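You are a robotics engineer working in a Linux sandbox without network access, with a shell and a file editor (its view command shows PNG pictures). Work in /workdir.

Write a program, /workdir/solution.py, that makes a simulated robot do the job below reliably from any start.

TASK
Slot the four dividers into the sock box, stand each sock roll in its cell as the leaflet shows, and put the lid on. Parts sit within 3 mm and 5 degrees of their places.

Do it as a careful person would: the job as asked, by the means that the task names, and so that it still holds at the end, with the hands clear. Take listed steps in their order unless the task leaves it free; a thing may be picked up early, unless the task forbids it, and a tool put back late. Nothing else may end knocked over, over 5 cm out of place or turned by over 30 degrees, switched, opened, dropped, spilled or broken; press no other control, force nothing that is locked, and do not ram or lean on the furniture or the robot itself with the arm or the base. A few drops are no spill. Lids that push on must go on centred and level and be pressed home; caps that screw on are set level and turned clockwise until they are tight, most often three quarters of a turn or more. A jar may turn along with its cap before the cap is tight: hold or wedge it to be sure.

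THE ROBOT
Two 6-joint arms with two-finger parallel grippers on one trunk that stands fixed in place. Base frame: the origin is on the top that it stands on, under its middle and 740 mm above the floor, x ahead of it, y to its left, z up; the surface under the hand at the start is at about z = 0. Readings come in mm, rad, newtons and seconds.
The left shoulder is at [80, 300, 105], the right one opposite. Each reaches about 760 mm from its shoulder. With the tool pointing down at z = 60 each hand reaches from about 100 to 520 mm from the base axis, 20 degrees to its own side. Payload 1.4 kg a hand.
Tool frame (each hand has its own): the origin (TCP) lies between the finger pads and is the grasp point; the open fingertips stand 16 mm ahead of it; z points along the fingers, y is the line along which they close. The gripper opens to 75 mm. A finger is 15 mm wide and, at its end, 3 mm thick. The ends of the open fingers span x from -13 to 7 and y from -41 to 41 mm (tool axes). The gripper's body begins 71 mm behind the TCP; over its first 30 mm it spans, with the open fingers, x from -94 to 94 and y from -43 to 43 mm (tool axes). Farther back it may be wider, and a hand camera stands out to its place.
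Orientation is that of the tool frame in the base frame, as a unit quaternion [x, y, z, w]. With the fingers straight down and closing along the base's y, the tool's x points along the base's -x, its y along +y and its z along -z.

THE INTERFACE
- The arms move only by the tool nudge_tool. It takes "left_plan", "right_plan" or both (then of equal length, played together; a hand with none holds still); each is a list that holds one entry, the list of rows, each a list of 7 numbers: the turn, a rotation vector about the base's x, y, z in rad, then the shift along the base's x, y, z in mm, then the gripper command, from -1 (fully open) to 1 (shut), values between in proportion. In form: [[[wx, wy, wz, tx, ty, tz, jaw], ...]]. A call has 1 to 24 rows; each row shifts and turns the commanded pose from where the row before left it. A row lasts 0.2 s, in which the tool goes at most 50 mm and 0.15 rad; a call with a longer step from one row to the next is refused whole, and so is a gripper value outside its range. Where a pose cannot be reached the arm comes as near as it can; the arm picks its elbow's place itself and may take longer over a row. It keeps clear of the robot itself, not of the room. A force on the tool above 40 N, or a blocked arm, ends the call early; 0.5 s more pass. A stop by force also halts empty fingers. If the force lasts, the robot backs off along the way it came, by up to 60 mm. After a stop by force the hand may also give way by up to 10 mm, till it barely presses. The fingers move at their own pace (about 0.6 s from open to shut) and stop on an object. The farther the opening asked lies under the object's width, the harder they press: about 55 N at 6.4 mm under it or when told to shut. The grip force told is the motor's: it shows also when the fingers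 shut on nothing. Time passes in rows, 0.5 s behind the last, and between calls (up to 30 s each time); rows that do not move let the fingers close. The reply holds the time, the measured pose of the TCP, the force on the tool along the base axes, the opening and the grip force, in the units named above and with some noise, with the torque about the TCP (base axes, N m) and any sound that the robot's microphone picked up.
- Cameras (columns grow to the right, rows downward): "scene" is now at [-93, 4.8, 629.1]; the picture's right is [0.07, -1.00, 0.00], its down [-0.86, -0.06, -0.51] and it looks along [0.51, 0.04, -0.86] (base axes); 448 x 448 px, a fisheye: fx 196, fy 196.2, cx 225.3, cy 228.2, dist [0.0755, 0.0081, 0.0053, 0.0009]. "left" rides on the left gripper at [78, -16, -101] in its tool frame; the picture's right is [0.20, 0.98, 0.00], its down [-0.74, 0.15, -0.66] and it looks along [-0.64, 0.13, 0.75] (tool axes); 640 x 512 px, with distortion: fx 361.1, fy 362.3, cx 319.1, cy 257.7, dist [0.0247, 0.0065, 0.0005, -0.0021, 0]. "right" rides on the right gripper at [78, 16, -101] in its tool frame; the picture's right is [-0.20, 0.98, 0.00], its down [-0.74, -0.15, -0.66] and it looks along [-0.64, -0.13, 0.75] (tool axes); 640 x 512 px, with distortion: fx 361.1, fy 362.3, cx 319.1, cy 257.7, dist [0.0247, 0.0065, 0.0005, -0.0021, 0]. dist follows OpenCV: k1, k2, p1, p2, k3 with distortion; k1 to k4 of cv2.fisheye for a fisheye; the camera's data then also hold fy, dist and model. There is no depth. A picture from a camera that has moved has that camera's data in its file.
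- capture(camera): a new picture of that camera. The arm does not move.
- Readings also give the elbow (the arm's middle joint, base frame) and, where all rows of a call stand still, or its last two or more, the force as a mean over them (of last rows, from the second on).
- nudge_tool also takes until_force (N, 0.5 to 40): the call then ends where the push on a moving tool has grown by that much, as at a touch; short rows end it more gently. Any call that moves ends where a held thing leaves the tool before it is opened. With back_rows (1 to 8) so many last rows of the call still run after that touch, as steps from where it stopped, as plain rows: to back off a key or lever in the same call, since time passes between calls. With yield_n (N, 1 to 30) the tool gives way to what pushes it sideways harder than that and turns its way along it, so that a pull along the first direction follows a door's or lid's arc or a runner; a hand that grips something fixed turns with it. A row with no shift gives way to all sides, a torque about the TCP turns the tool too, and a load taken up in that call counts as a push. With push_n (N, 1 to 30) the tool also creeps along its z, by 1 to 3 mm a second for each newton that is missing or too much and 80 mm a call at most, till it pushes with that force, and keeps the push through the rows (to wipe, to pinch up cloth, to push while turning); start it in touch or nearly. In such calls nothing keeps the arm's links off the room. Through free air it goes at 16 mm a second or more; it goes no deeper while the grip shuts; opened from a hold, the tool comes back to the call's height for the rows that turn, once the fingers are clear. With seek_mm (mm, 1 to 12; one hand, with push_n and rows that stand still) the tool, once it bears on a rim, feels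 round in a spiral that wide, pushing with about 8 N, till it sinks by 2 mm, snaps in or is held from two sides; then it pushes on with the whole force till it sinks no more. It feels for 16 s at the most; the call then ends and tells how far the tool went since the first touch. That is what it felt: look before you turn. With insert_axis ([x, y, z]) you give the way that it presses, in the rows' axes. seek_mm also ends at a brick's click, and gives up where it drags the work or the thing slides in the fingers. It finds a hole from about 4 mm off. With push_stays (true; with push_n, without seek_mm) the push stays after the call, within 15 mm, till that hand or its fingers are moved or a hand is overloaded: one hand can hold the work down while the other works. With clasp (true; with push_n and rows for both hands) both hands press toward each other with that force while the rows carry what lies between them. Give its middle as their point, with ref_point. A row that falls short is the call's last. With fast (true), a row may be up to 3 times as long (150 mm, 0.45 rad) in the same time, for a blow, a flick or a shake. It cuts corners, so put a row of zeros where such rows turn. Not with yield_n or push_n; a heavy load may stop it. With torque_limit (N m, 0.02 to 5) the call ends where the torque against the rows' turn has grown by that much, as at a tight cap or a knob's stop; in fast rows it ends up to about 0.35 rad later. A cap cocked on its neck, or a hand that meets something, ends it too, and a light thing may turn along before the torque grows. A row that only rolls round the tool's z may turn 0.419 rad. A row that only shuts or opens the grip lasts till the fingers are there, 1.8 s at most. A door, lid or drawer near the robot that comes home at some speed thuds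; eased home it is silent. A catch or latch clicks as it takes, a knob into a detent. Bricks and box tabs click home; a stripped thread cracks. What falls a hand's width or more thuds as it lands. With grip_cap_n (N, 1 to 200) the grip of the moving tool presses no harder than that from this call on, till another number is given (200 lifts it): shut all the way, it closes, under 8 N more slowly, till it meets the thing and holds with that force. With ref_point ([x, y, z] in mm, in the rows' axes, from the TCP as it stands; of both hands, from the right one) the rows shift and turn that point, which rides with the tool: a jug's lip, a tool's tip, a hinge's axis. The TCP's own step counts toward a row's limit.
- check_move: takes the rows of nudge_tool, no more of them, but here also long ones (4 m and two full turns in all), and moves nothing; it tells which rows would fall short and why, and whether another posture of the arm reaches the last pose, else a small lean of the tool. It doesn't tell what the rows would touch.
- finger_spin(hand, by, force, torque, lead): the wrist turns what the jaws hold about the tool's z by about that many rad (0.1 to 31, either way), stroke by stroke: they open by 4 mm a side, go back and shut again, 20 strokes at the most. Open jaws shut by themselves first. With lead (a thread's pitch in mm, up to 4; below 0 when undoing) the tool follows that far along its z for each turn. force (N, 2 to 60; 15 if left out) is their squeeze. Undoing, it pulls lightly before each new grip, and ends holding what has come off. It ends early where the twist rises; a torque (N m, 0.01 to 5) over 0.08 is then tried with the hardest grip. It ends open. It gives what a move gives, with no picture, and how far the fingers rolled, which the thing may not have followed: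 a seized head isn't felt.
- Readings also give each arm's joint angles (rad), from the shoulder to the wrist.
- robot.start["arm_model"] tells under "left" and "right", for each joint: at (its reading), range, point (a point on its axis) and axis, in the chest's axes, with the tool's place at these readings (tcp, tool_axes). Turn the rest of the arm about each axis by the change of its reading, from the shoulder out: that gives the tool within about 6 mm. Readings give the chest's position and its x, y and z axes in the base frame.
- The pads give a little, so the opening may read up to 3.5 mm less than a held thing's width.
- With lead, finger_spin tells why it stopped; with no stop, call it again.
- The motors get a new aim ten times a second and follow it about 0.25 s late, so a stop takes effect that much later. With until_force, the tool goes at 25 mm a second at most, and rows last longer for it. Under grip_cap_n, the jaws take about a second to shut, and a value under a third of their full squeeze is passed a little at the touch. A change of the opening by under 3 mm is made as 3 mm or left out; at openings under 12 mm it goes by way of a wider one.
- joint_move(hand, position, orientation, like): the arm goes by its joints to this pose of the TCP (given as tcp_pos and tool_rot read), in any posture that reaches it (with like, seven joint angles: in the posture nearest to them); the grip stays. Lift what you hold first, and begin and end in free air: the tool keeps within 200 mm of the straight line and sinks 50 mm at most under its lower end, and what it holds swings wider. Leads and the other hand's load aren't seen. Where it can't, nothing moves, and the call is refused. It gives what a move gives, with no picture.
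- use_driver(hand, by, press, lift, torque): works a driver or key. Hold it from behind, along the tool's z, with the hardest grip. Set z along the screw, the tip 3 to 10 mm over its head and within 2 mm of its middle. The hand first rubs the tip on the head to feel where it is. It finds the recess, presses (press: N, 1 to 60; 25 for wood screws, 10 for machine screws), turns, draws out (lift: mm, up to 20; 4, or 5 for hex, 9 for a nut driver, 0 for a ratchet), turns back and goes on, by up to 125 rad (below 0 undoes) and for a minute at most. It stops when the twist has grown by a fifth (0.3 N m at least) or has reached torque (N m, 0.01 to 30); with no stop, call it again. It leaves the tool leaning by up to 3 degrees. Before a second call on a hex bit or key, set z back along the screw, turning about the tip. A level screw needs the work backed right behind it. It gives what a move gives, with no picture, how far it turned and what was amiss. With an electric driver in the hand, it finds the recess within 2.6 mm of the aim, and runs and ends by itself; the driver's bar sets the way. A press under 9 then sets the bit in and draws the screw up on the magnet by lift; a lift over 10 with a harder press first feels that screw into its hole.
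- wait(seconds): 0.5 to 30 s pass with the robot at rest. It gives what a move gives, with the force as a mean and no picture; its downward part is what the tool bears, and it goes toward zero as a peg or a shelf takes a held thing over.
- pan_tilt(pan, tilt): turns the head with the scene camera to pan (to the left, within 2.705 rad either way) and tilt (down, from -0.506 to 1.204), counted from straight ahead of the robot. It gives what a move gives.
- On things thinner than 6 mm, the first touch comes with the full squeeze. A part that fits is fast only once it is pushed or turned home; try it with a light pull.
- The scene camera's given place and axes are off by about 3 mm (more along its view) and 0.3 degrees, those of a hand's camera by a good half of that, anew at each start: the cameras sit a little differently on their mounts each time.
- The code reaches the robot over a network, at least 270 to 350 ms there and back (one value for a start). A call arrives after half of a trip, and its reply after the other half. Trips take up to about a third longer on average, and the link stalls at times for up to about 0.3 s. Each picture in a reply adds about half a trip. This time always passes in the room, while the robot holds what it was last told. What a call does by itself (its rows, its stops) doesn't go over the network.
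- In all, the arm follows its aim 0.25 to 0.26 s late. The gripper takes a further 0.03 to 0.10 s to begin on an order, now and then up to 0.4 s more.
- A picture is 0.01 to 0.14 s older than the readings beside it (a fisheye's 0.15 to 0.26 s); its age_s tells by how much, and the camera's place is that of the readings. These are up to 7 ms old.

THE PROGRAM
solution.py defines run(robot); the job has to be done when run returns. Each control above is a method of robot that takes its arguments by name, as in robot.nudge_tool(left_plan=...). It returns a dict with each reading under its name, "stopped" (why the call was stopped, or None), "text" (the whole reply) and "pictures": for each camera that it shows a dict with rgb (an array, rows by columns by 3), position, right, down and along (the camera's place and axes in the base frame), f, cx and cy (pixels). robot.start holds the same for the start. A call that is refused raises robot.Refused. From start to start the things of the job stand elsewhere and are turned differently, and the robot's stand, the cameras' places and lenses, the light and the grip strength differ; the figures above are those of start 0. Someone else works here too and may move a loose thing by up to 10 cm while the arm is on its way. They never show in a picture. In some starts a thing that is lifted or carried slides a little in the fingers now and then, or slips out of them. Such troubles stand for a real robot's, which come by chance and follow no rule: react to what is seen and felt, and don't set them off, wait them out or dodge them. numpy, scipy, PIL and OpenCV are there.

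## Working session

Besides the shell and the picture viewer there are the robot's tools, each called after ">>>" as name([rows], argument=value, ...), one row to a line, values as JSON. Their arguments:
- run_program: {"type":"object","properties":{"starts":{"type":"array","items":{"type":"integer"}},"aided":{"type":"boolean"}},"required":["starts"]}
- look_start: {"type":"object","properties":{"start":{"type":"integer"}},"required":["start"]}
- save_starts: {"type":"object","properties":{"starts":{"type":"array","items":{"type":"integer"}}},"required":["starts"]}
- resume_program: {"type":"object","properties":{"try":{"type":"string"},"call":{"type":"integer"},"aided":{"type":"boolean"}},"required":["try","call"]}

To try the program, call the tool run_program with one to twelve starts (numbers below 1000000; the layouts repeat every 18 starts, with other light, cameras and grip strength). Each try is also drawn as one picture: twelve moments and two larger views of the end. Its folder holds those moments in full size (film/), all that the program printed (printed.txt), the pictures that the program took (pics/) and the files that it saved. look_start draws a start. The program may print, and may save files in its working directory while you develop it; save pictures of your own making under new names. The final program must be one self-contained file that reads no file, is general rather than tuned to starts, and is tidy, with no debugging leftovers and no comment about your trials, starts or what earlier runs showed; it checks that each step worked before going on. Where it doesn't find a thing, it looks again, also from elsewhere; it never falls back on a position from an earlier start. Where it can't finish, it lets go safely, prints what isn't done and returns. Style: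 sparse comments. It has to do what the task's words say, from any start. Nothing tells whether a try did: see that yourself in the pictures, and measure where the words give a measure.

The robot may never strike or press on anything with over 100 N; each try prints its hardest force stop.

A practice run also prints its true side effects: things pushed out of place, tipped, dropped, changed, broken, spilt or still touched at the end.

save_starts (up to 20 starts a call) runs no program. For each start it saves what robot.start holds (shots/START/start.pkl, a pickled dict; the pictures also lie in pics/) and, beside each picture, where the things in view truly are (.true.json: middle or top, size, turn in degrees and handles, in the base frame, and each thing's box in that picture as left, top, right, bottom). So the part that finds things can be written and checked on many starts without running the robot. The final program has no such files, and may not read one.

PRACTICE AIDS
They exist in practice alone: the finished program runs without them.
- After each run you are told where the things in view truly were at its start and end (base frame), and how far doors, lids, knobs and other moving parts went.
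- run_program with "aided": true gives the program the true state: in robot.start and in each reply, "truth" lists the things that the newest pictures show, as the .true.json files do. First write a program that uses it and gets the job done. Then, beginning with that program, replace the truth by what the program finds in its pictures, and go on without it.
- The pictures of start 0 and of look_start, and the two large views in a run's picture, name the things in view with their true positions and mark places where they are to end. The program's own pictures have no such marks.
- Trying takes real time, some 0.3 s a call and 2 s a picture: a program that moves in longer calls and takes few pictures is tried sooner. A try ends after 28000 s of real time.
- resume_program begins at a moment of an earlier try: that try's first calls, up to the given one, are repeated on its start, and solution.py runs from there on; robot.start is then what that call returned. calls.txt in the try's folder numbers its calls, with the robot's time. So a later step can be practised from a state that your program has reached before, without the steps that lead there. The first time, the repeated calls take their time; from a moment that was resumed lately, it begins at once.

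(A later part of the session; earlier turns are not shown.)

```bash
cd /workdir; sed -n 1,330p src/f_job.py
```

```text
# ---------------------------------------------------------------- the job

SLOTS = [(Divider, 'long', upright([s * PITCH[0] / 2, 0, FLOOR], np.pi / 2)) for s in (1, -1)]
SLOTS += [(Divider, 'short', upright([0, s * PITCH[1] / 2, FLOOR])) for s in (-1, 1)]
CELLS = [frame(p) for p in level(grid([1, 0, -1], [1, 0, -1]) * PITCH, FLOOR)]
COVER = (Lid, 'box', frame(Z * (RIM - LID_PLUG)))
GROUND = level(MAP, 0)


class NoView(Trouble):
    """The arm cannot get its camera there."""


class Job:
    def __init__(self, robot):
        self.robot, self.rng, self.setbacks = robot, np.random.default_rng(0), 0
        self.left, self.right = self.arms = [Arm(robot, name, np.array([0, 0, 105.0])) for name in ('left', 'right')]
        self.box = self.sheet = self.plan = None
        self.parts, self.fixtures, self.samples, self.box_lost = [], [], {}, True

    # ---- the room

    def loose(self, kind):
        return [part for part in self.parts if isinstance(part, kind) and part.seat is None]

    def seated(self, place):
        return next((part for part in self.parts if part.seat is not None and np.allclose(part.seat[:3, 3], place[:3, 3])), None)

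    def replace(self, old, new=()):
        self.parts = [part for part in self.parts if part not in old] + list(new)

    def other(self, arm):
        return self.right if arm is self.left else self.left

    def solids(self, arm, but=None):
        solids = MAST + self.other(arm).body() + self.fixtures + ([] if self.box is None else border(self.box, WALL, RIM))
        return solids + [solid for part in self.parts if part not in (but, arm.held) for solid in part.solids()]

    def vary(self, n):
        """Costs that lead to other choices after a setback."""
        return self.rng.random(n) * 8 * self.setbacks

    def park(self, arm):
        if np.abs(arm.q[0] + 125 * DEG) > 0.1:
            for raised in arm.raised[[2, 4]] if self.sheet is None else arm.raised[[4]]:
                arm.travel(np.r_[-125 * DEG, raised[1:]], self.solids(arm))

    def travel(self, arm, q):
        self.park(self.other(arm))
        arm.travel(q, self.solids(arm))

    def survey(self):
        """Looks over the table with the arms out of the way."""
        for pan, tilt in np.roll([(0.3, 1.0), (0.6, 0.9), (0.0, 1.1)], -(self.setbacks // 2), 0).tolist():
            for arm in self.arms:
                self.park(arm)
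            self.robot.pan_tilt(pan=pan, tilt=tilt)
            view = View(self.robot.capture(camera='scene')['pictures']['scene'])
            colour = np.median(view.sample(view.rgb, grid(np.arange(60, 260, 8), np.arange(-200, 150, 8), [0]))[0], 0)
            view.balance(colour)
            view.cover(MAST + self.left.body() + self.right.body())
            if self.box_lost and (T := find_box(view)) is not None:
                self.set_box(T)
            if self.box is None:
                continue
            view.cover([block(self.box, BOX, RIM)])
            if self.sheet is None and (T := find_sheet(view, self.box)) is not None:
                wall = self.box @ frame(X * (apply(inv(self.box) @ T, Z * SHEET[1])[0] + 545))
                self.sheet, self.fixtures = T, [Solid(T @ frame([20, 0, SHEET[1] / 2]), [20, *SHEET / 2]), Solid(wall, [500, 3000, 3000])]
            if not self.seated(COVER[2]) and (T := find_lid(view)) is not None:
                self.replace(self.loose(Lid), [Lid('box', T)])
            lids = [part.solids()[0] for part in self.parts if isinstance(part, Lid)]
            if self.sheet is not None and lids:
                break
        else:
            raise Trouble('box, lid or leaflet not found')
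        wood = [block(self.box, BOX, RIM), *lids]
        limit = apply(inv(self.box), GROUND)[..., 0] < (inv(self.box) @ self.sheet)[0, 3] + 100
        self.top = table_top(view, limit, np.min([solid.gap(GROUND) for solid in [*wood, post([0, 0], 70, 1)]], 0) < 40)
        view.cover(lids + [Solid(self.sheet @ frame(Z * SHEET[1] / 2), [0, *SHEET / 2])])
        far = np.linalg.norm(MAP - self.box[:2, 3], axis=2) / 2000
        self.rack = GROUND[self.top][(rack_hints(view) - far)[self.top].argmax()]
        self.hints = roll_hints(view) - far
        self.unseen = self.top & (apply(inv(self.sheet), GROUND)[..., 0] < -20) & (wood[0].gap(GROUND + Z * 5) > 20)
        for roll in self.loose(Roll):
            self.unseen &= np.linalg.norm(GROUND - roll.T[:3, 3], axis=2) > 45
        for arm in self.arms:
            self.samples.setdefault(arm.name, [colour])

    def set_box(self, T):
        if self.box is not None:
            T = T @ upright([0, 0, 0], np.pi * (T[:3, 0] @ self.box[:3, 0] < 0))
            for arm in self.arms:
                arm.forget(T, flat(1.5, 7))
            for part in self.parts:
                if part.seat is not None:
                    part.T = T @ inv(self.box) @ part.T
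        self.box, self.box_lost = T, False

    # ---- the hands' cameras

    def look(self, arm, need_box=False):
        """Takes a picture, and from it what it shows of the box and the rolls."""
        samples, held = self.samples[arm.name], arm.held
        view = arm.look(self.robot.capture(camera=arm.name)['pictures'][arm.name], np.median(samples, 0))
        view.bare = view.free.copy()
        view.cover(MAST + self.other(arm).body() + arm.stand)
        if held:
            held.T = arm.pose() @ arm.hold
            view.cover(border(held.T, LID_BAR, LID_TOP) + held.solids()[1:] if isinstance(held, Lid) else held.solids(), 10)
        P = GROUND[::3, ::3][self.top[::3, ::3]]
        P = P[(block(self.box, BOX, RIM).gap(P + Z) > 60) & (np.linalg.norm(P - view.T[:3, 3], axis=1) < 450)]
        colour, free = view.sample(view.rgb, P)
        grey = free & (np.abs(view.sample(view.tone, P)[0]) < [0.8, 0.2, 0.2]).all(1)
        if grey.sum() > 20 and not isinstance(held, Lid):
            samples += list(colour[grey][::8])
            view.balance(np.median(samples, 0))
        if held or not self.seated(COVER[2]):
            if not arm.fix(view, box_edges, self.box).good and need_box:
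                self.box_lost = True
                raise Trouble('the box is not where it was')
        if not held:
            self.note_rolls(view)
        return view

    def note_rolls(self, view):
        free, view.free = view.free, view.bare.copy()
        view.cover([block(self.box @ frame(Z * ROLL_H), BOX, RIM - ROLL_H), Solid(self.sheet @ frame(Z * 185), [0, SHEET[0] / 2, 115]), MAST[0]])
        others = [block(self.box, BOX, RIM), block(self.sheet @ frame(R=rot(-Y * SHEET_LEAN)) @ frame(X * 200), [200, SHEET[0] / 2], 10)]
        view.cover([lid.solids()[1] for lid in self.loose(Lid)], 4)
        eye, seen = view.T[:3, 3], []
        for p, score, tone in spirals(view, frame(level(eye + unit(view.T[:3, 2] * [1, 1, 0]) * 120, ROLL_H)), 280):
            if min(tone_gap(tone, name) for name in SOCKS) < 4 and min(solid.gap(level(p, 5)) for solid in others) > ROLL_R / 2:
                near = [roll for roll in self.loose(Roll) if np.linalg.norm((roll.T[:3, 3] - p)[:2]) < 40]
                if any(roll in seen for roll in near):
                    continue
                roll = near[0] if near else Roll(None, None)
                roll.T, roll.tones, roll.score = frame(level(p, 0)), (*roll.tones, tone), max(score, roll.score)
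                self.replace(near, [roll])
                seen.append(roll)
        sight = cv2.erode(view.free & free, np.ones((75, 75)), borderValue=0)

        def plain(P, reach):
            return view.sample(sight, level(P, ROLL_H))[0] * (np.linalg.norm(level(P, ROLL_H) - eye, axis=-1) < reach) > 0

        self.replace([roll for roll in self.loose(Roll) if roll not in seen and plain(roll.T[None, :3, 3], 260)[0]])
        self.unseen &= ~plain(GROUND, 330)
        view.free, view.rolls = free, seen

    def view(self, arm, P, yaw=None, dist=280, angle=26, need_box=False):
        """Looks at a point from about that far, along about that yaw."""
        if yaw is None:
            yaw = np.arctan2(*(P - arm.kin.base)[1::-1])
        options = grid(np.arange(-180, 180, 12), np.arange(0, 46, 5), [0.8, 0.9, 1, 1.12, 1.25])
        options = options[np.argsort(np.abs(options - [0, 10, 1]) @ [1, 0.5, 100] + 10 * self.vary(len(options)))]
        sight = dist * np.array([-np.sin(angle * DEG), 0.1 * arm.side, np.cos(angle * DEG)])
        self.park(self.other(arm))
        arm.opening = 0.0 if arm.held else 75.0
        for batch in np.array_split(options, 15):
            poses = [tool_at([0, 0, 0], yaw + turn * DEG, lean * DEG) for turn, lean, _ in batch]
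            q = arm.solve([shifted(T, P - apply(T, arm.mount[:3, 3] + k * sight)) for T, k in zip(poses, batch[:, 2])])
            good = (arm.kin.margin(q) > 0.06) & (arm.gaps(q, self.solids(arm)) > [18, ROLL_H + 18]).all(1)
            if good.any():
                self.travel(arm, q[good.argmax()])
                return self.look(arm, need_box)
        raise NoView(f'no view for the {arm.name} arm')

    def calibrate(self, arm):
        """Learns where the arm truly is, from several views of the box."""
        if not arm.calibrated:
            P = apply(self.box, [0, 0, RIM])
            P -= unit((P - arm.kin.base) * [1, 1, 0]) * np.clip(np.linalg.norm(P - arm.kin.base) - 480, 0, 100)
            for turn in (-5, 50, -60):
                self.view(arm, P, np.arctan2(*(P - arm.kin.base)[1::-1]) + turn * DEG, need_box=True)
            arm.calibrated = True

    def read_leaflet(self):
        if not self.setbacks:
            self.survey()
        self.calibrate(self.left)
        for turn, dist in ((0, 300), (15, 340), (-15, 270)):
            self.plan = read_panel(self.view(self.left, apply(self.sheet, PANEL), yaw_of(self.sheet) + turn * DEG, dist, 20), self.sheet)
            if self.plan:
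                return
        self.sheet = None
        raise Trouble('cannot read the leaflet')

    # ---- taking and setting down

    def rate(self, arm, poses, lift, solids, width):
        """What each pose of the tool costs, if it is also to rise straight from there."""
        q = arm.solve(poses)
        margin = np.minimum(arm.kin.margin(q), arm.kin.margin(arm.solve([shifted(T, Z * lift) for T in poses])))
        cost, good = np.full(len(q), np.inf), margin > 0.04
        if good.any():
            gap = (arm.gaps(q[good], solids, width) - [0, 5]).min(1)
            cost[good] = np.where(gap > 0.5, 60 * np.exp(-gap / 4) + 40 * np.exp(-margin[good] / 0.12) + 3 * np.abs(q[good, 4:]).sum(1), np.inf)
        return cost

    def choose(self, arm, part, T, final=True):
        """To set a part down at T: the cost, the tool's frame in the part's and the turn of T that suit the arm best."""
        self.park(self.other(arm))
        best, solids, ends = (np.inf, None, None), self.solids(arm, part), part.turned(T)
        for lean in part.leans:
            if abs(lean) / 2 < best[0]:
                costs, grasps = zip(*part.grasps(lean * DEG, final))
                costs = abs(lean) / 2 + self.vary(len(costs)) + costs + self.rate(arm, [part.T @ G for G in grasps], 15, solids, part.opening)
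                pairs = [(k, E) for k in np.argsort(costs)[:max(3, 40 // len(ends))] if costs[k] < best[0] for E in ends]
                if pairs:
                    total = costs[[k for k, _ in pairs]] + self.rate(arm, [E @ grasps[k] for k, E in pairs], part.lift if final else 15, solids, part.width + 9)
                    k, E = pairs[total.argmin()]
                    best = min(best, (total.min(), grasps[k], E), key=lambda b: b[0])
        return best

    def locate(self, part, view):
        if isinstance(part, Roll):
            found = part in view.rolls
        else:
            fit = fit_along(view, part.edges, part.T, spread([0.4, 0.4, 2], [8, 8 if isinstance(part, Lid) else 4, 3]))
            if found := fit.hits > 40 and fit.share > 0.65:
                part.T = levelled(fit.T, fit.T[2, 3])
        if not found:
            self.replace([part])
            raise Trouble(f'the {part} is not where it was')

    def hover(self, arm, part, G):
        """Goes to where the camera sees what the tool would grasp."""
        arm.opening = min(part.opening + 35, 75.0)
        options = [arm.way_up(part.T @ G, 60, back)[-1] for back in (25, 12, 0, -15)]
        self.travel(arm, options[np.minimum(arm.gaps(options, self.solids(arm))[:, 0], 8).argmax()])

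    def take(self, arm, part, T, final=True):
        """Grasps a part so that it can be set down at T, and returns T as it has to be turned for that."""
        for _ in range(6):
            cost, G, end = self.choose(arm, part, T, final)
            if final and cost > 58 and self.relay(part, T, cost - 12):
                continue
            if G is None:
                break
            before = part.T
            self.hover(arm, part, G)
            self.locate(part, self.look(arm))
            if np.linalg.norm((part.T - before)[:3, 3]) < 12 and self.rate(arm, [part.T @ G], 15, self.solids(arm, part), part.opening)[0] < np.inf:
                self.grasp(arm, part, G)
                return end
        raise Trouble(f'no grasp on the {part}')

    def grasp(self, arm, part, G):
        way = arm.way_up(part.T @ G, 30)
        arm.grip(part.opening)
        arm.glide(arm.pose(way[-1]))
        arm.settle(arm.pose(way[-1]), near=1.5, turn=0.012)
        arm.follow(way[-3::-2], 12)
        arm.settle(part.T @ G, near=0.8, turn=0.008)
        arm.grip(0.0)
        if abs(arm.width + 1 - part.width) > 1.5 + part.width / 12:
            arm.grip(part.opening)
            raise Trouble(f'the {part} is not in the fingers')
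        if part.seat is None:
            part.origin = part.T
        arm.held, arm.hold, part.taken, part.fallen = part, inv(arm.pose()) @ part.T, G, None
        if isinstance(part, Divider):
            arm.hold = twist(untwist(arm.hold @ G) * [0, 1, 0, 1, 0, 1]) @ inv(G)
        else:
            arm.hold[1, 3] -= apply(arm.hold, G[2, 3] * Z)[1]

    def release(self, arm):
        part = arm.held
        part.T = arm.pose() @ arm.hold
        arm.grip(part.width + 9)
        arm.held = None
        arm.rise()

    def lift(self, arm, height=95.0):
        """Goes up. A divider is turned askew as soon as it can be, or it would jam between the walls."""
        if isinstance(arm.held, Divider) and (T := arm.pose() @ arm.hold)[2, 3] < 76:
            if block(self.box, BOX, RIM).gap(T[:3, 3]) < 0:
                for z in np.arange(T[2, 3] + 5, 64, 5):
                    arm.glide(levelled(T, z) @ inv(arm.hold), 4, 0)
                arm.glide(levelled(T, 70) @ self.askew(arm, T) @ inv(arm.hold), 10, 0)
            arm.glide(shifted(arm.pose(), Z * 15), 10, 0)
        arm.rise(height)

    def askew(self, arm, T):
        options = [upright([0, 0, 0], yaw * DEG) for yaw in (-15, 15)]
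        return max(options, key=lambda R: arm.kin.margin(arm.solve([levelled(T, 92) @ R @ inv(arm.hold)]))[0])

    def in_hand(self, arm, model, C, over_box=False):
        """Measures how the held part sits in the fingers; C tells how it may have slid about them."""
        view, A = self.look(arm, over_box), adjoint(frame(inv(arm.hold)[:3, 3]))
        view.free, T, C = view.bare, arm.pose() @ arm.hold, A @ C @ A.T
        if (fit := Fit(view, model, T, C, 30)).share > 0.5:
            return inv(arm.pose()) @ fit.T
        if over_box:  # wood hardly shows against wood
            return arm.hold
        if (fit := fit_along(view, model, T, 4 * C)).share > 0.6:
            return inv(arm.pose()) @ fit.T
        raise Trouble(f'the {arm.held} is not seen in the fingers')

    def carry(self, arm, end):
        """Sets the held part down, by feel for the height."""
        T = end @ inv(arm.hold)
        if np.linalg.norm((arm.pose() - T)[:2, 3]) > 15:
            self.lift(arm, 92)
            self.travel(arm, arm.way_up(T, 96 - end[2, 3])[-1])
            self.look(arm, arm.held.seat is not None)
        way = arm.way_up(shifted(T, Z * 5), max((arm.pose() - T)[2, 3] - 5, 0))
        arm.follow(way[-2::-1], 15)
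        left = arm.sink(T, [2.5, 0, -2.5, -5, -7.5], 1.5)
        arm.settle(shifted(T, Z * (left + 1.5)), arm.hold[:3, 3], 0.6, 0.008, 8)
        self.release(arm)

    def spots(self, part):
        """Free places near a part: for a divider along its own line, for a roll anywhere in good reach."""
        solids = self.solids(self.left, part) + self.left.stand + [block(self.box, BOX, RIM)]
        if not isinstance(part, Roll):
            spots = [part.T @ frame(X * d) for d in (70, -70)]
            return [T for T in spots if min(solid.gap(apply(T, part.balls[:, :3])).min() for solid in solids) > 15]
        P = GROUND[::6, ::6][self.top[::6, ::6]]
        P = P[np.abs(np.linalg.norm(P - self.left.kin.base, axis=1) - 335) < 85]
        room = np.min([solid.gap(P + Z * 5) for solid in solids + [post(self.rack, 110, 20)]], 0) - ROLL_R
        cost = np.linalg.norm(P - part.T[:3, 3], axis=1) + 20 * np.maximum(45 - room, 0) + 3 * np.maximum(120 - P[:, 0], 0)
        return [frame(p) for p in P[room > 20][np.argsort(cost[room > 20])[:24:4]]]

    def relay(self, part, T, limit):
        """Lets either arm move a part to a spot from which the left one brings it to T, if each costs less than the limit."""
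        origin, options = part.T, []
        for spot in self.spots(part):
```

```bash
cd /workdir; sed -n 331,640p src/f_job.py; cat src/z_run.py
```

```text
            part.T = spot
            onward = self.choose(self.left, part, T)[0]
            part.T = origin
            options += [((self.choose(arm, part, spot, False)[0], onward), arm, spot) for arm in self.arms if onward < limit]
        costs, arm, spot = min(options, key=lambda option: sum(option[0]), default=([np.inf], None, None))
        if max(costs) < limit:
            self.calibrate(arm)
            self.carry(arm, self.take(arm, part, spot, False))
            part.T = levelled(part.T, spot[2, 3])
        return max(costs) < limit

    # ---- dividers

    def find_dividers(self):
        T = upright(self.rack, yaw_of(self.box) + np.pi / 2)
        T = T @ upright([0, 0, 0], np.pi * (T[:3, 0] @ (self.rack - self.left.kin.base) < 0))
        views = []
        for x, y in ((0, 150), (-80, 70), (-30, 0), (-50, -60)):
            with suppress(NoView):
                views.append(self.view(self.left, apply(T, [x, y, TALL]), yaw_of(T), 280, 25))
        found = find_dividers(views, T, lambda P: block(self.box, BOX, RIM).gap(P) > 8)
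        self.replace(self.loose(Divider))
        for kind, T in found:
            if sum(part.name == kind for part in self.parts) < 2:
                self.parts.append(Divider(kind, T))

    def pick_divider(self, name, T):
        if self.setbacks or not any(part.name == name for part in self.loose(Divider)):
            self.find_dividers()
        return min((part for part in self.loose(Divider) if part.name == name), key=lambda part: self.choose(self.left, part, T)[0], default=None)

    def show_end(self, arm, q):
        """Swings the held divider from these joint angles till the camera sees its end against the bare table."""
        options = q + np.outer(sorted(np.arange(-90, 91, 5) * DEG, key=abs), np.eye(6)[0])
        T, end = arm.chain(options)[0], X * np.sign(arm.hold[0, 0]) * (arm.held.half - 10)
        eye, ends = (T @ arm.mount)[:, :3, 3], [(T @ arm.hold @ frame(end + Z * z))[:, :3, 3] for z in (0, TALL)]
        behind = np.array([eye + (P - eye) * (eye[:, 2:] - z) / (eye - P)[:, 2:] for P in ends for z in (5, 40, 75)])
        clear = np.min([solid.gap(behind).min(0) for solid in self.solids(arm) + [block(self.box, BOX, RIM), post(self.rack, 110, 20)]], 0)
        good = (arm.kin.margin(options) > 0.02) & (arm.gaps(options, self.solids(arm))[:, 0] > 12)
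        self.travel(arm, options[np.where(good, np.minimum(clear, 12), -99).argmax()])

    def slot(self, arm, end):
        """Brings the held divider in askew, turns it into line and lowers it; it is kept in hand if it sticks."""
        def tool(height, turn=frame()):
            return levelled(end, height) @ turn @ inv(arm.hold)

        part, slide = arm.held, spread([0.3, 2, 0.25], [3, 1.5, 2.5])
        mouth, edges = 55 if part.name == 'long' else 31, divider_edges(part.name, True)
        self.lift(arm, 86)
        askew = self.askew(arm, end)
        self.show_end(arm, arm.solve([tool(96, askew)])[0])
        arm.hold = self.in_hand(arm, edges, slide)
        arm.centre(apply(arm.hold, inv(arm.hold)[:3, 3] * [1, 0, 1])[1])
        self.travel(arm, arm.solve([tool(96, askew)])[0])
        hold = self.in_hand(arm, edges, slide, True)
        part.slid = not part.slid and np.linalg.norm(untwist(inv(arm.hold) @ hold)[:3]) > 2.4 * DEG
        if part.slid:
            arm.hold = hold
            return
        if arm.sink(tool(0, askew), [90, 85, 80, 75], 4, 0.4) > 79:
            return
        arm.glide(tool(70, askew), 10, 0)
        arm.glide(tool(70), 10, 0)
        if part.astray(arm.pose() @ arm.hold, levelled(end, 70)) > 5:
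            return
        arm.glide(tool(mouth + 12), 8, 0)
        self.look(arm, need_box=True)
        arm.sink(tool(mouth), [9, 6.5, 4, 2], 4, 0.4)
        if arm.sink(tool(mouth), [0, -2, -4, -7, -11, -16], 4) < -12 and arm.sink(tool(FLOOR), np.arange(mouth - 27, -16, -5), 6) < 6:
            self.release(arm)

    def slotted(self, arm, part):
        T = self.box @ part.seat
        across = T[:3, 1] * np.sign(T[:3, 1] @ (T[:3, 3] - arm.kin.base))
        view = self.view(arm, apply(T, Z * TALL), np.arctan2(*across[1::-1]), 250, 22, need_box=True)
        fit = Fit(view, divider_edges(part.name, True, TALL), T, spread([0.1, 2, 0.1], [0.3, 0.3, 5]), 25)
        if fit.share < 0.55:
            raise Trouble(f'the {part} is not seen in its slot')
        part.T = fit.T
        return part.astray(fit.T, T) < 4

    # ---- rolls

    def name_rolls(self):
        """Names the loose rolls by their tones, and returns the names that are left over."""
        rolls, names = self.loose(Roll), [name for name in SOCKS if not any(part.seat is not None and part.name == name for part in self.parts)]
        cost = np.array([tone_gap(np.median(roll.tones, 0) + 0.1 * X, name) for roll in rolls for name in names]).reshape(len(rolls), len(names))
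        for roll in rolls:
            roll.name = None
        for i, j in zip(*linear_sum_assignment(np.minimum(cost, 5) ** 2)):
            rolls[i].name = names[j] if cost[i, j] < 4 and cost[i, j] < cost[i].min() + 1.2 else None
        return set(names) - {roll.name for roll in rolls}

    def find_rolls(self):
        """Looks at the likeliest places till every roll has been seen clearly."""
        far, arm = np.linalg.norm(GROUND - self.left.kin.base, axis=2) > 620, self.left
        far |= (MAP < [70 if self.setbacks % 2 == 0 else 400, 0]).all(-1)
        for _ in range(40):
            missing, unsure = self.name_rolls(), [roll for roll in self.loose(Roll) if roll.score < 0.33]
            if missing and self.unseen.any():
                k, unsure = np.where(self.unseen, self.hints + 0.2 * (far == (arm is self.right)), -9).argmax(), []
            elif unsure:
                k = np.linalg.norm(GROUND - unsure[0].T[:3, 3], axis=2).argmin()
            else:
                return
            P, arm = GROUND.reshape(-1, 3)[k], self.arms[int(far.flat[k])]
            self.unseen &= np.linalg.norm(GROUND - P, axis=2) > 40
            self.calibrate(arm)
            with suppress(NoView):
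                self.view(arm, P + Z * ROLL_H, dist=240, angle=27)
            self.replace([roll for roll in unsure[:1] if roll.score < 0.33])

    def pick_roll(self, name, T):
        self.find_rolls()
        return next((roll for roll in self.loose(Roll) if roll.name == name), None)

    def stands(self, arm, roll):
        T = self.box @ roll.seat
        view = self.view(arm, apply(self.box, roll.seat[:3, 3] * [0.7, 0.7, 0] + Z * (FLOOR + ROLL_H)), dist=230, need_box=True)
        found = spirals(view, shifted(T, Z * ROLL_H), 25)
        if not found:
            raise Trouble(f'the {roll} is not seen in its cell')
        roll.T = frame(found[0][0] - Z * ROLL_H, T[:3, :3])
        if not roll.checked:
            arm.centre(0.4 * np.clip((roll.T - T)[:3, 3] @ (T @ roll.taken)[:3, 1], -2, 2))
        return np.linalg.norm((roll.T - T)[:3, 3]) < (2.1 if roll.checked else 1.6)

    # ---- lid

    def pick_lid(self, name, T):
        for lid in self.loose(Lid):
            for _ in range(4):
                self.locate(lid, self.view(self.left, apply(lid.T, Z * LID_TOP), dist=330, angle=25))
                if self.choose(self.left, lid, T)[1] is not None:
                    break
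                self.drag(self.left, lid)
            return lid

    def drag(self, arm, lid):
        """Pulls the lid nearer, with the shut fingers hooked behind a corner of its frame."""
        def tool(p, twirl):
            out = (p - arm.kin.base) * [1, 1, 0]
            lean = np.clip(np.linalg.norm(out) - 430, 0, 225) / 4.5 * DEG
            return tool_at(p, np.arctan2(out[1], out[0]), lean) @ upright(-Z * (16 + 4 * lean), twirl)

        pulls, solids = [], self.solids(arm, lid)
        for corner in apply(lid.T, level(grid([1, -1], [1, -1]) * (BOX - LID_BAR - 3), LID_TOP)):
            ahead = unit((corner - lid.T[:3, 3]) * [1, 1, 0])
            for heading, length in grid(np.arange(-60, 61, 10) * DEG, np.arange(30, 151, 20)):
                b = corner + length * rot(Z * heading) @ ahead
                T = upright(b, heading - 2 * np.arctan(np.tan(heading / 2) * np.exp(-length / 290))) @ frame(-corner) @ lid.T
                if min(solid.gap(apply(T, lid.balls[:, :3])).min() for solid in solids + [post(self.rack, 65, 20)]) > 15:
                    pulls.append((max(np.linalg.norm(T[:3, 3] - arm.kin.base), 600) + length / 10, corner - 14 * ahead, b, T))
        for _, a, b, T in sorted(pulls, key=lambda pull: pull[0]):
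            for twirl in np.array([0, 45, -45, 90, -90]) * DEG:
                q = arm.solve([tool(p, twirl) for p in np.linspace(a, b, 9)])
                if arm.kin.margin(q).min() > 0.06 and arm.gaps(q, solids + lid.solids()[1:], 0.0)[:, 0].min() > 10:
                    way = arm.way_up(tool(a + Z * 12, twirl), 70)
                    self.travel(arm, way[-1])
                    arm.grip(0.0)
                    arm.follow(way[-2::-1], 15)
                    arm.settle(arm.pose(way[0]), near=1.5, turn=0.012)
                    depth = arm.sink(tool(a, twirl), np.arange(10, -18, -2), 3) - 4
                    for p in np.linspace(a, b, 17)[1:]:
                        arm.glide(tool(p + Z * depth, twirl), 4, 0)
                    lid.T = T
                    return arm.rise()
        raise Trouble('the lid is out of reach')

    def cover(self, arm, end):
        """Lowers the held lid centred and level, and presses it home."""
        def tool(height):
            return shifted(end, Z * height) @ inv(arm.hold)

        arm.rise(100)
        self.travel(arm, arm.solve([tool(35)])[0])
        arm.hold = self.in_hand(arm, lid_edges, spread(2, [1, 1, 2]))
        arm.glide(tool(30), 10)
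        self.look(arm, need_box=True)
        arm.glide(tool(14), 8)
        arm.hold = self.in_hand(arm, lid_edges, spread(1.5, 1))
        arm.settle(tool(9), arm.hold[:3, 3], 0.5, 0.004, 8)
        arm.sink(tool(0), [7, 5.5, 4, 2.5, 1], 7)
        for d in [*ring(3, 0, 6), X * 3]:
            arm.glide(shifted(tool(0), d), 3, 0)
        left = arm.sink(tool(0), np.arange(-1, -14, -2), 7)
        arm.glide(tool(left), 3, 0)
        self.release(arm)

    def covers(self, arm, lid):
        T = self.box @ lid.seat
        fit = Fit(self.view(arm, apply(T, Z * LID_TOP)), lid_edges, T, spread(2, 6), 45)
        if fit.share < 0.65:
            raise Trouble('the lid is not seen on the box')
        lid.T = fit.T
        off = untwist(inv(T) @ fit.T)
        return np.linalg.norm(off[:3]) < 0.9 * DEG and np.linalg.norm(off[3:5]) < 5 and off[5] < 0.8

    # ---- steps and setbacks

    def by_box(self, part):
        return block(self.box, BOX, RIM).gap(apply(part.T, part.balls[:, :3])).min() < 0

    def landings(self, arm, part):
        """Frames in which two views show a lid or a divider below the place where it slipped out, the best first."""
        T, lid, fits = part.fallen, isinstance(part, Lid), []
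        out = T[:3, 3] - arm.kin.base
        yaw = np.arctan2(*(out if lid else T[:3, 1] * (T[:3, 1] @ out))[1::-1])
        near, far = (self.view(arm, apply(T, Z * 45), yaw + turn * DEG, dist, 22) for turn, dist in ((-30, 290 + 60 * lid), (30, 320 + 60 * lid)))
        model, tip = lid_edges if lid else divider_edges(part.name, True), np.cross(Z, unit((T - self.box)[:3, 3]))
        ground = FLOOR if self.by_box(part) and not lid else part.origin[2, 3]
        for z, tilt in part.landings * 12:
            guess = frame(T[:3, 3] + Z * max(z, ground), rot(tip * tilt * DEG) @ T[:3, :3])
            first = Fit(near, model, guess @ twist(self.rng.multivariate_normal(np.zeros(6), part.scatter)), part.scatter)
            second = Fit(far, model, first.T, part.scatter / 4, 20)
            first = Fit(near, model, second.T, part.scatter / 9, 10)
            if min(first.share, second.share) > 0.6:
                fits.append((first.hits + second.hits, second.T))
        return [T for hits, T in sorted(fits, key=lambda fit: -fit[0]) if hits > 200]

    def trace(self, arm, part):
        """Finds a part that has slipped out. One that isn't seen is searched for afresh, unless it may be lying across the box."""
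        if roll := isinstance(part, Roll):
            T = shifted(part.fallen, Z * (FLOOR + ROLL_H))
            found = [frame(p - Z * ROLL_H, T[:3, :3]) for p, _, tone in spirals(self.view(arm, T[:3, 3], dist=230), T, 60) if tone_gap(tone, part.name) < 4]
        else:
            found = self.landings(arm, part)
        for T in found:
            if all(np.linalg.norm((other.T - T)[:3, 3]) > 15 for other in self.parts if other is not part and other.width == part.width):
                part.T = T
                return
        if roll or not self.by_box(part):
            self.replace([part])
        raise Trouble(f'the {part} has slipped out and is not seen')

    def assemble(self, kind, name, place):
        """Brings a part to its place in the box, and sets it anew till it is seen to sit there."""
        pick, put, sits = {Divider: (self.pick_divider, self.slot, self.slotted), Roll: (self.pick_roll, self.carry, self.stands),
                           Lid: (self.pick_lid, self.cover, self.covers)}[kind]
        arm, part = self.left, self.seated(place)
        self.calibrate(arm)
        if not part:
            if not (part := pick(name, self.box @ place)):
                raise Trouble(f'the {kind(name, place)} was not found')
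            part.seat, part.opening = inv(self.box) @ self.take(arm, part, self.box @ place), min(part.opening, 58.0)
        for _ in range(7):
            if arm.held:
                put(arm, self.box @ part.seat)
            if not arm.held:
                if part.fallen is not None:
                    self.trace(arm, part)
                elif sits(arm, part):
                    part.checked = True
                    return
                G = self.choose(arm, part, self.box @ part.seat)[1]
                G = part.taken if G is None else G
                self.hover(arm, part, G)
                self.grasp(arm, part, G)
        raise Trouble(f'the {part} does not go into its place')

    def recover(self, arm, keep):
        """Lifts the hand. What it holds is put back, unless it is on its way to the box and is to be kept."""
        arm.read(self.robot.wait(seconds=1))
        part = arm.held
        if arm.dropped():
            arm.held, part.T = None, levelled(arm.pose() @ arm.hold)
            part.fallen = part.T
            if part.seat is None or isinstance(part, Roll) and not self.by_box(part):
                self.replace([part])
        self.lift(arm)
        if arm.held and (part.seat is None or not keep):
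            part.seat = None
            self.carry(arm, part.origin)

    def attempt(self, step, *args):
        """Tries a step, after each setback with a new look over the table; tells whether it worked."""
        for setbacks in range(6):
            self.setbacks = setbacks
            try:
                if setbacks:
                    for arm in self.arms:
                        self.recover(arm, setbacks < 3)
                    self.survey()
                step(*args)
                return True
            except Exception as trouble:
                self.complain(trouble)
        return False

    def complain(self, trouble):
        print(f'Setback: {trouble}')

    def withdraw(self, arm):
        with suppress(Exception):
            self.recover(arm, False)
        with suppress(Exception):
            if arm.held:
                arm.sink(arm.pose(), np.arange(-4, -240, -4), 3)
                self.release(arm)
            self.park(arm)


def run(robot):
    job = Job(robot)
    if job.attempt(job.read_leaflet):
        rolls = [(Roll, name, cell) for name, cell in zip(job.plan, CELLS)]
        for step in SLOTS + rolls + rolls + [COVER]:
            if not job.attempt(job.assemble, *step):
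                part = job.seated(step[2])
                if not part or part.fallen is not None or job.left.held:
                    break
    for arm in job.arms:
        job.withdraw(arm)
    undone = [str(kind(name, place)) for kind, name, place in SLOTS + [(Roll, *r) for r in zip(job.plan or SOCKS, CELLS)] + [COVER]
              if not (job.seated(place) and job.seated(place).checked)]
    print('Not done: ' + ', '.join(undone) if undone else 'The box is filled and shut.')
```

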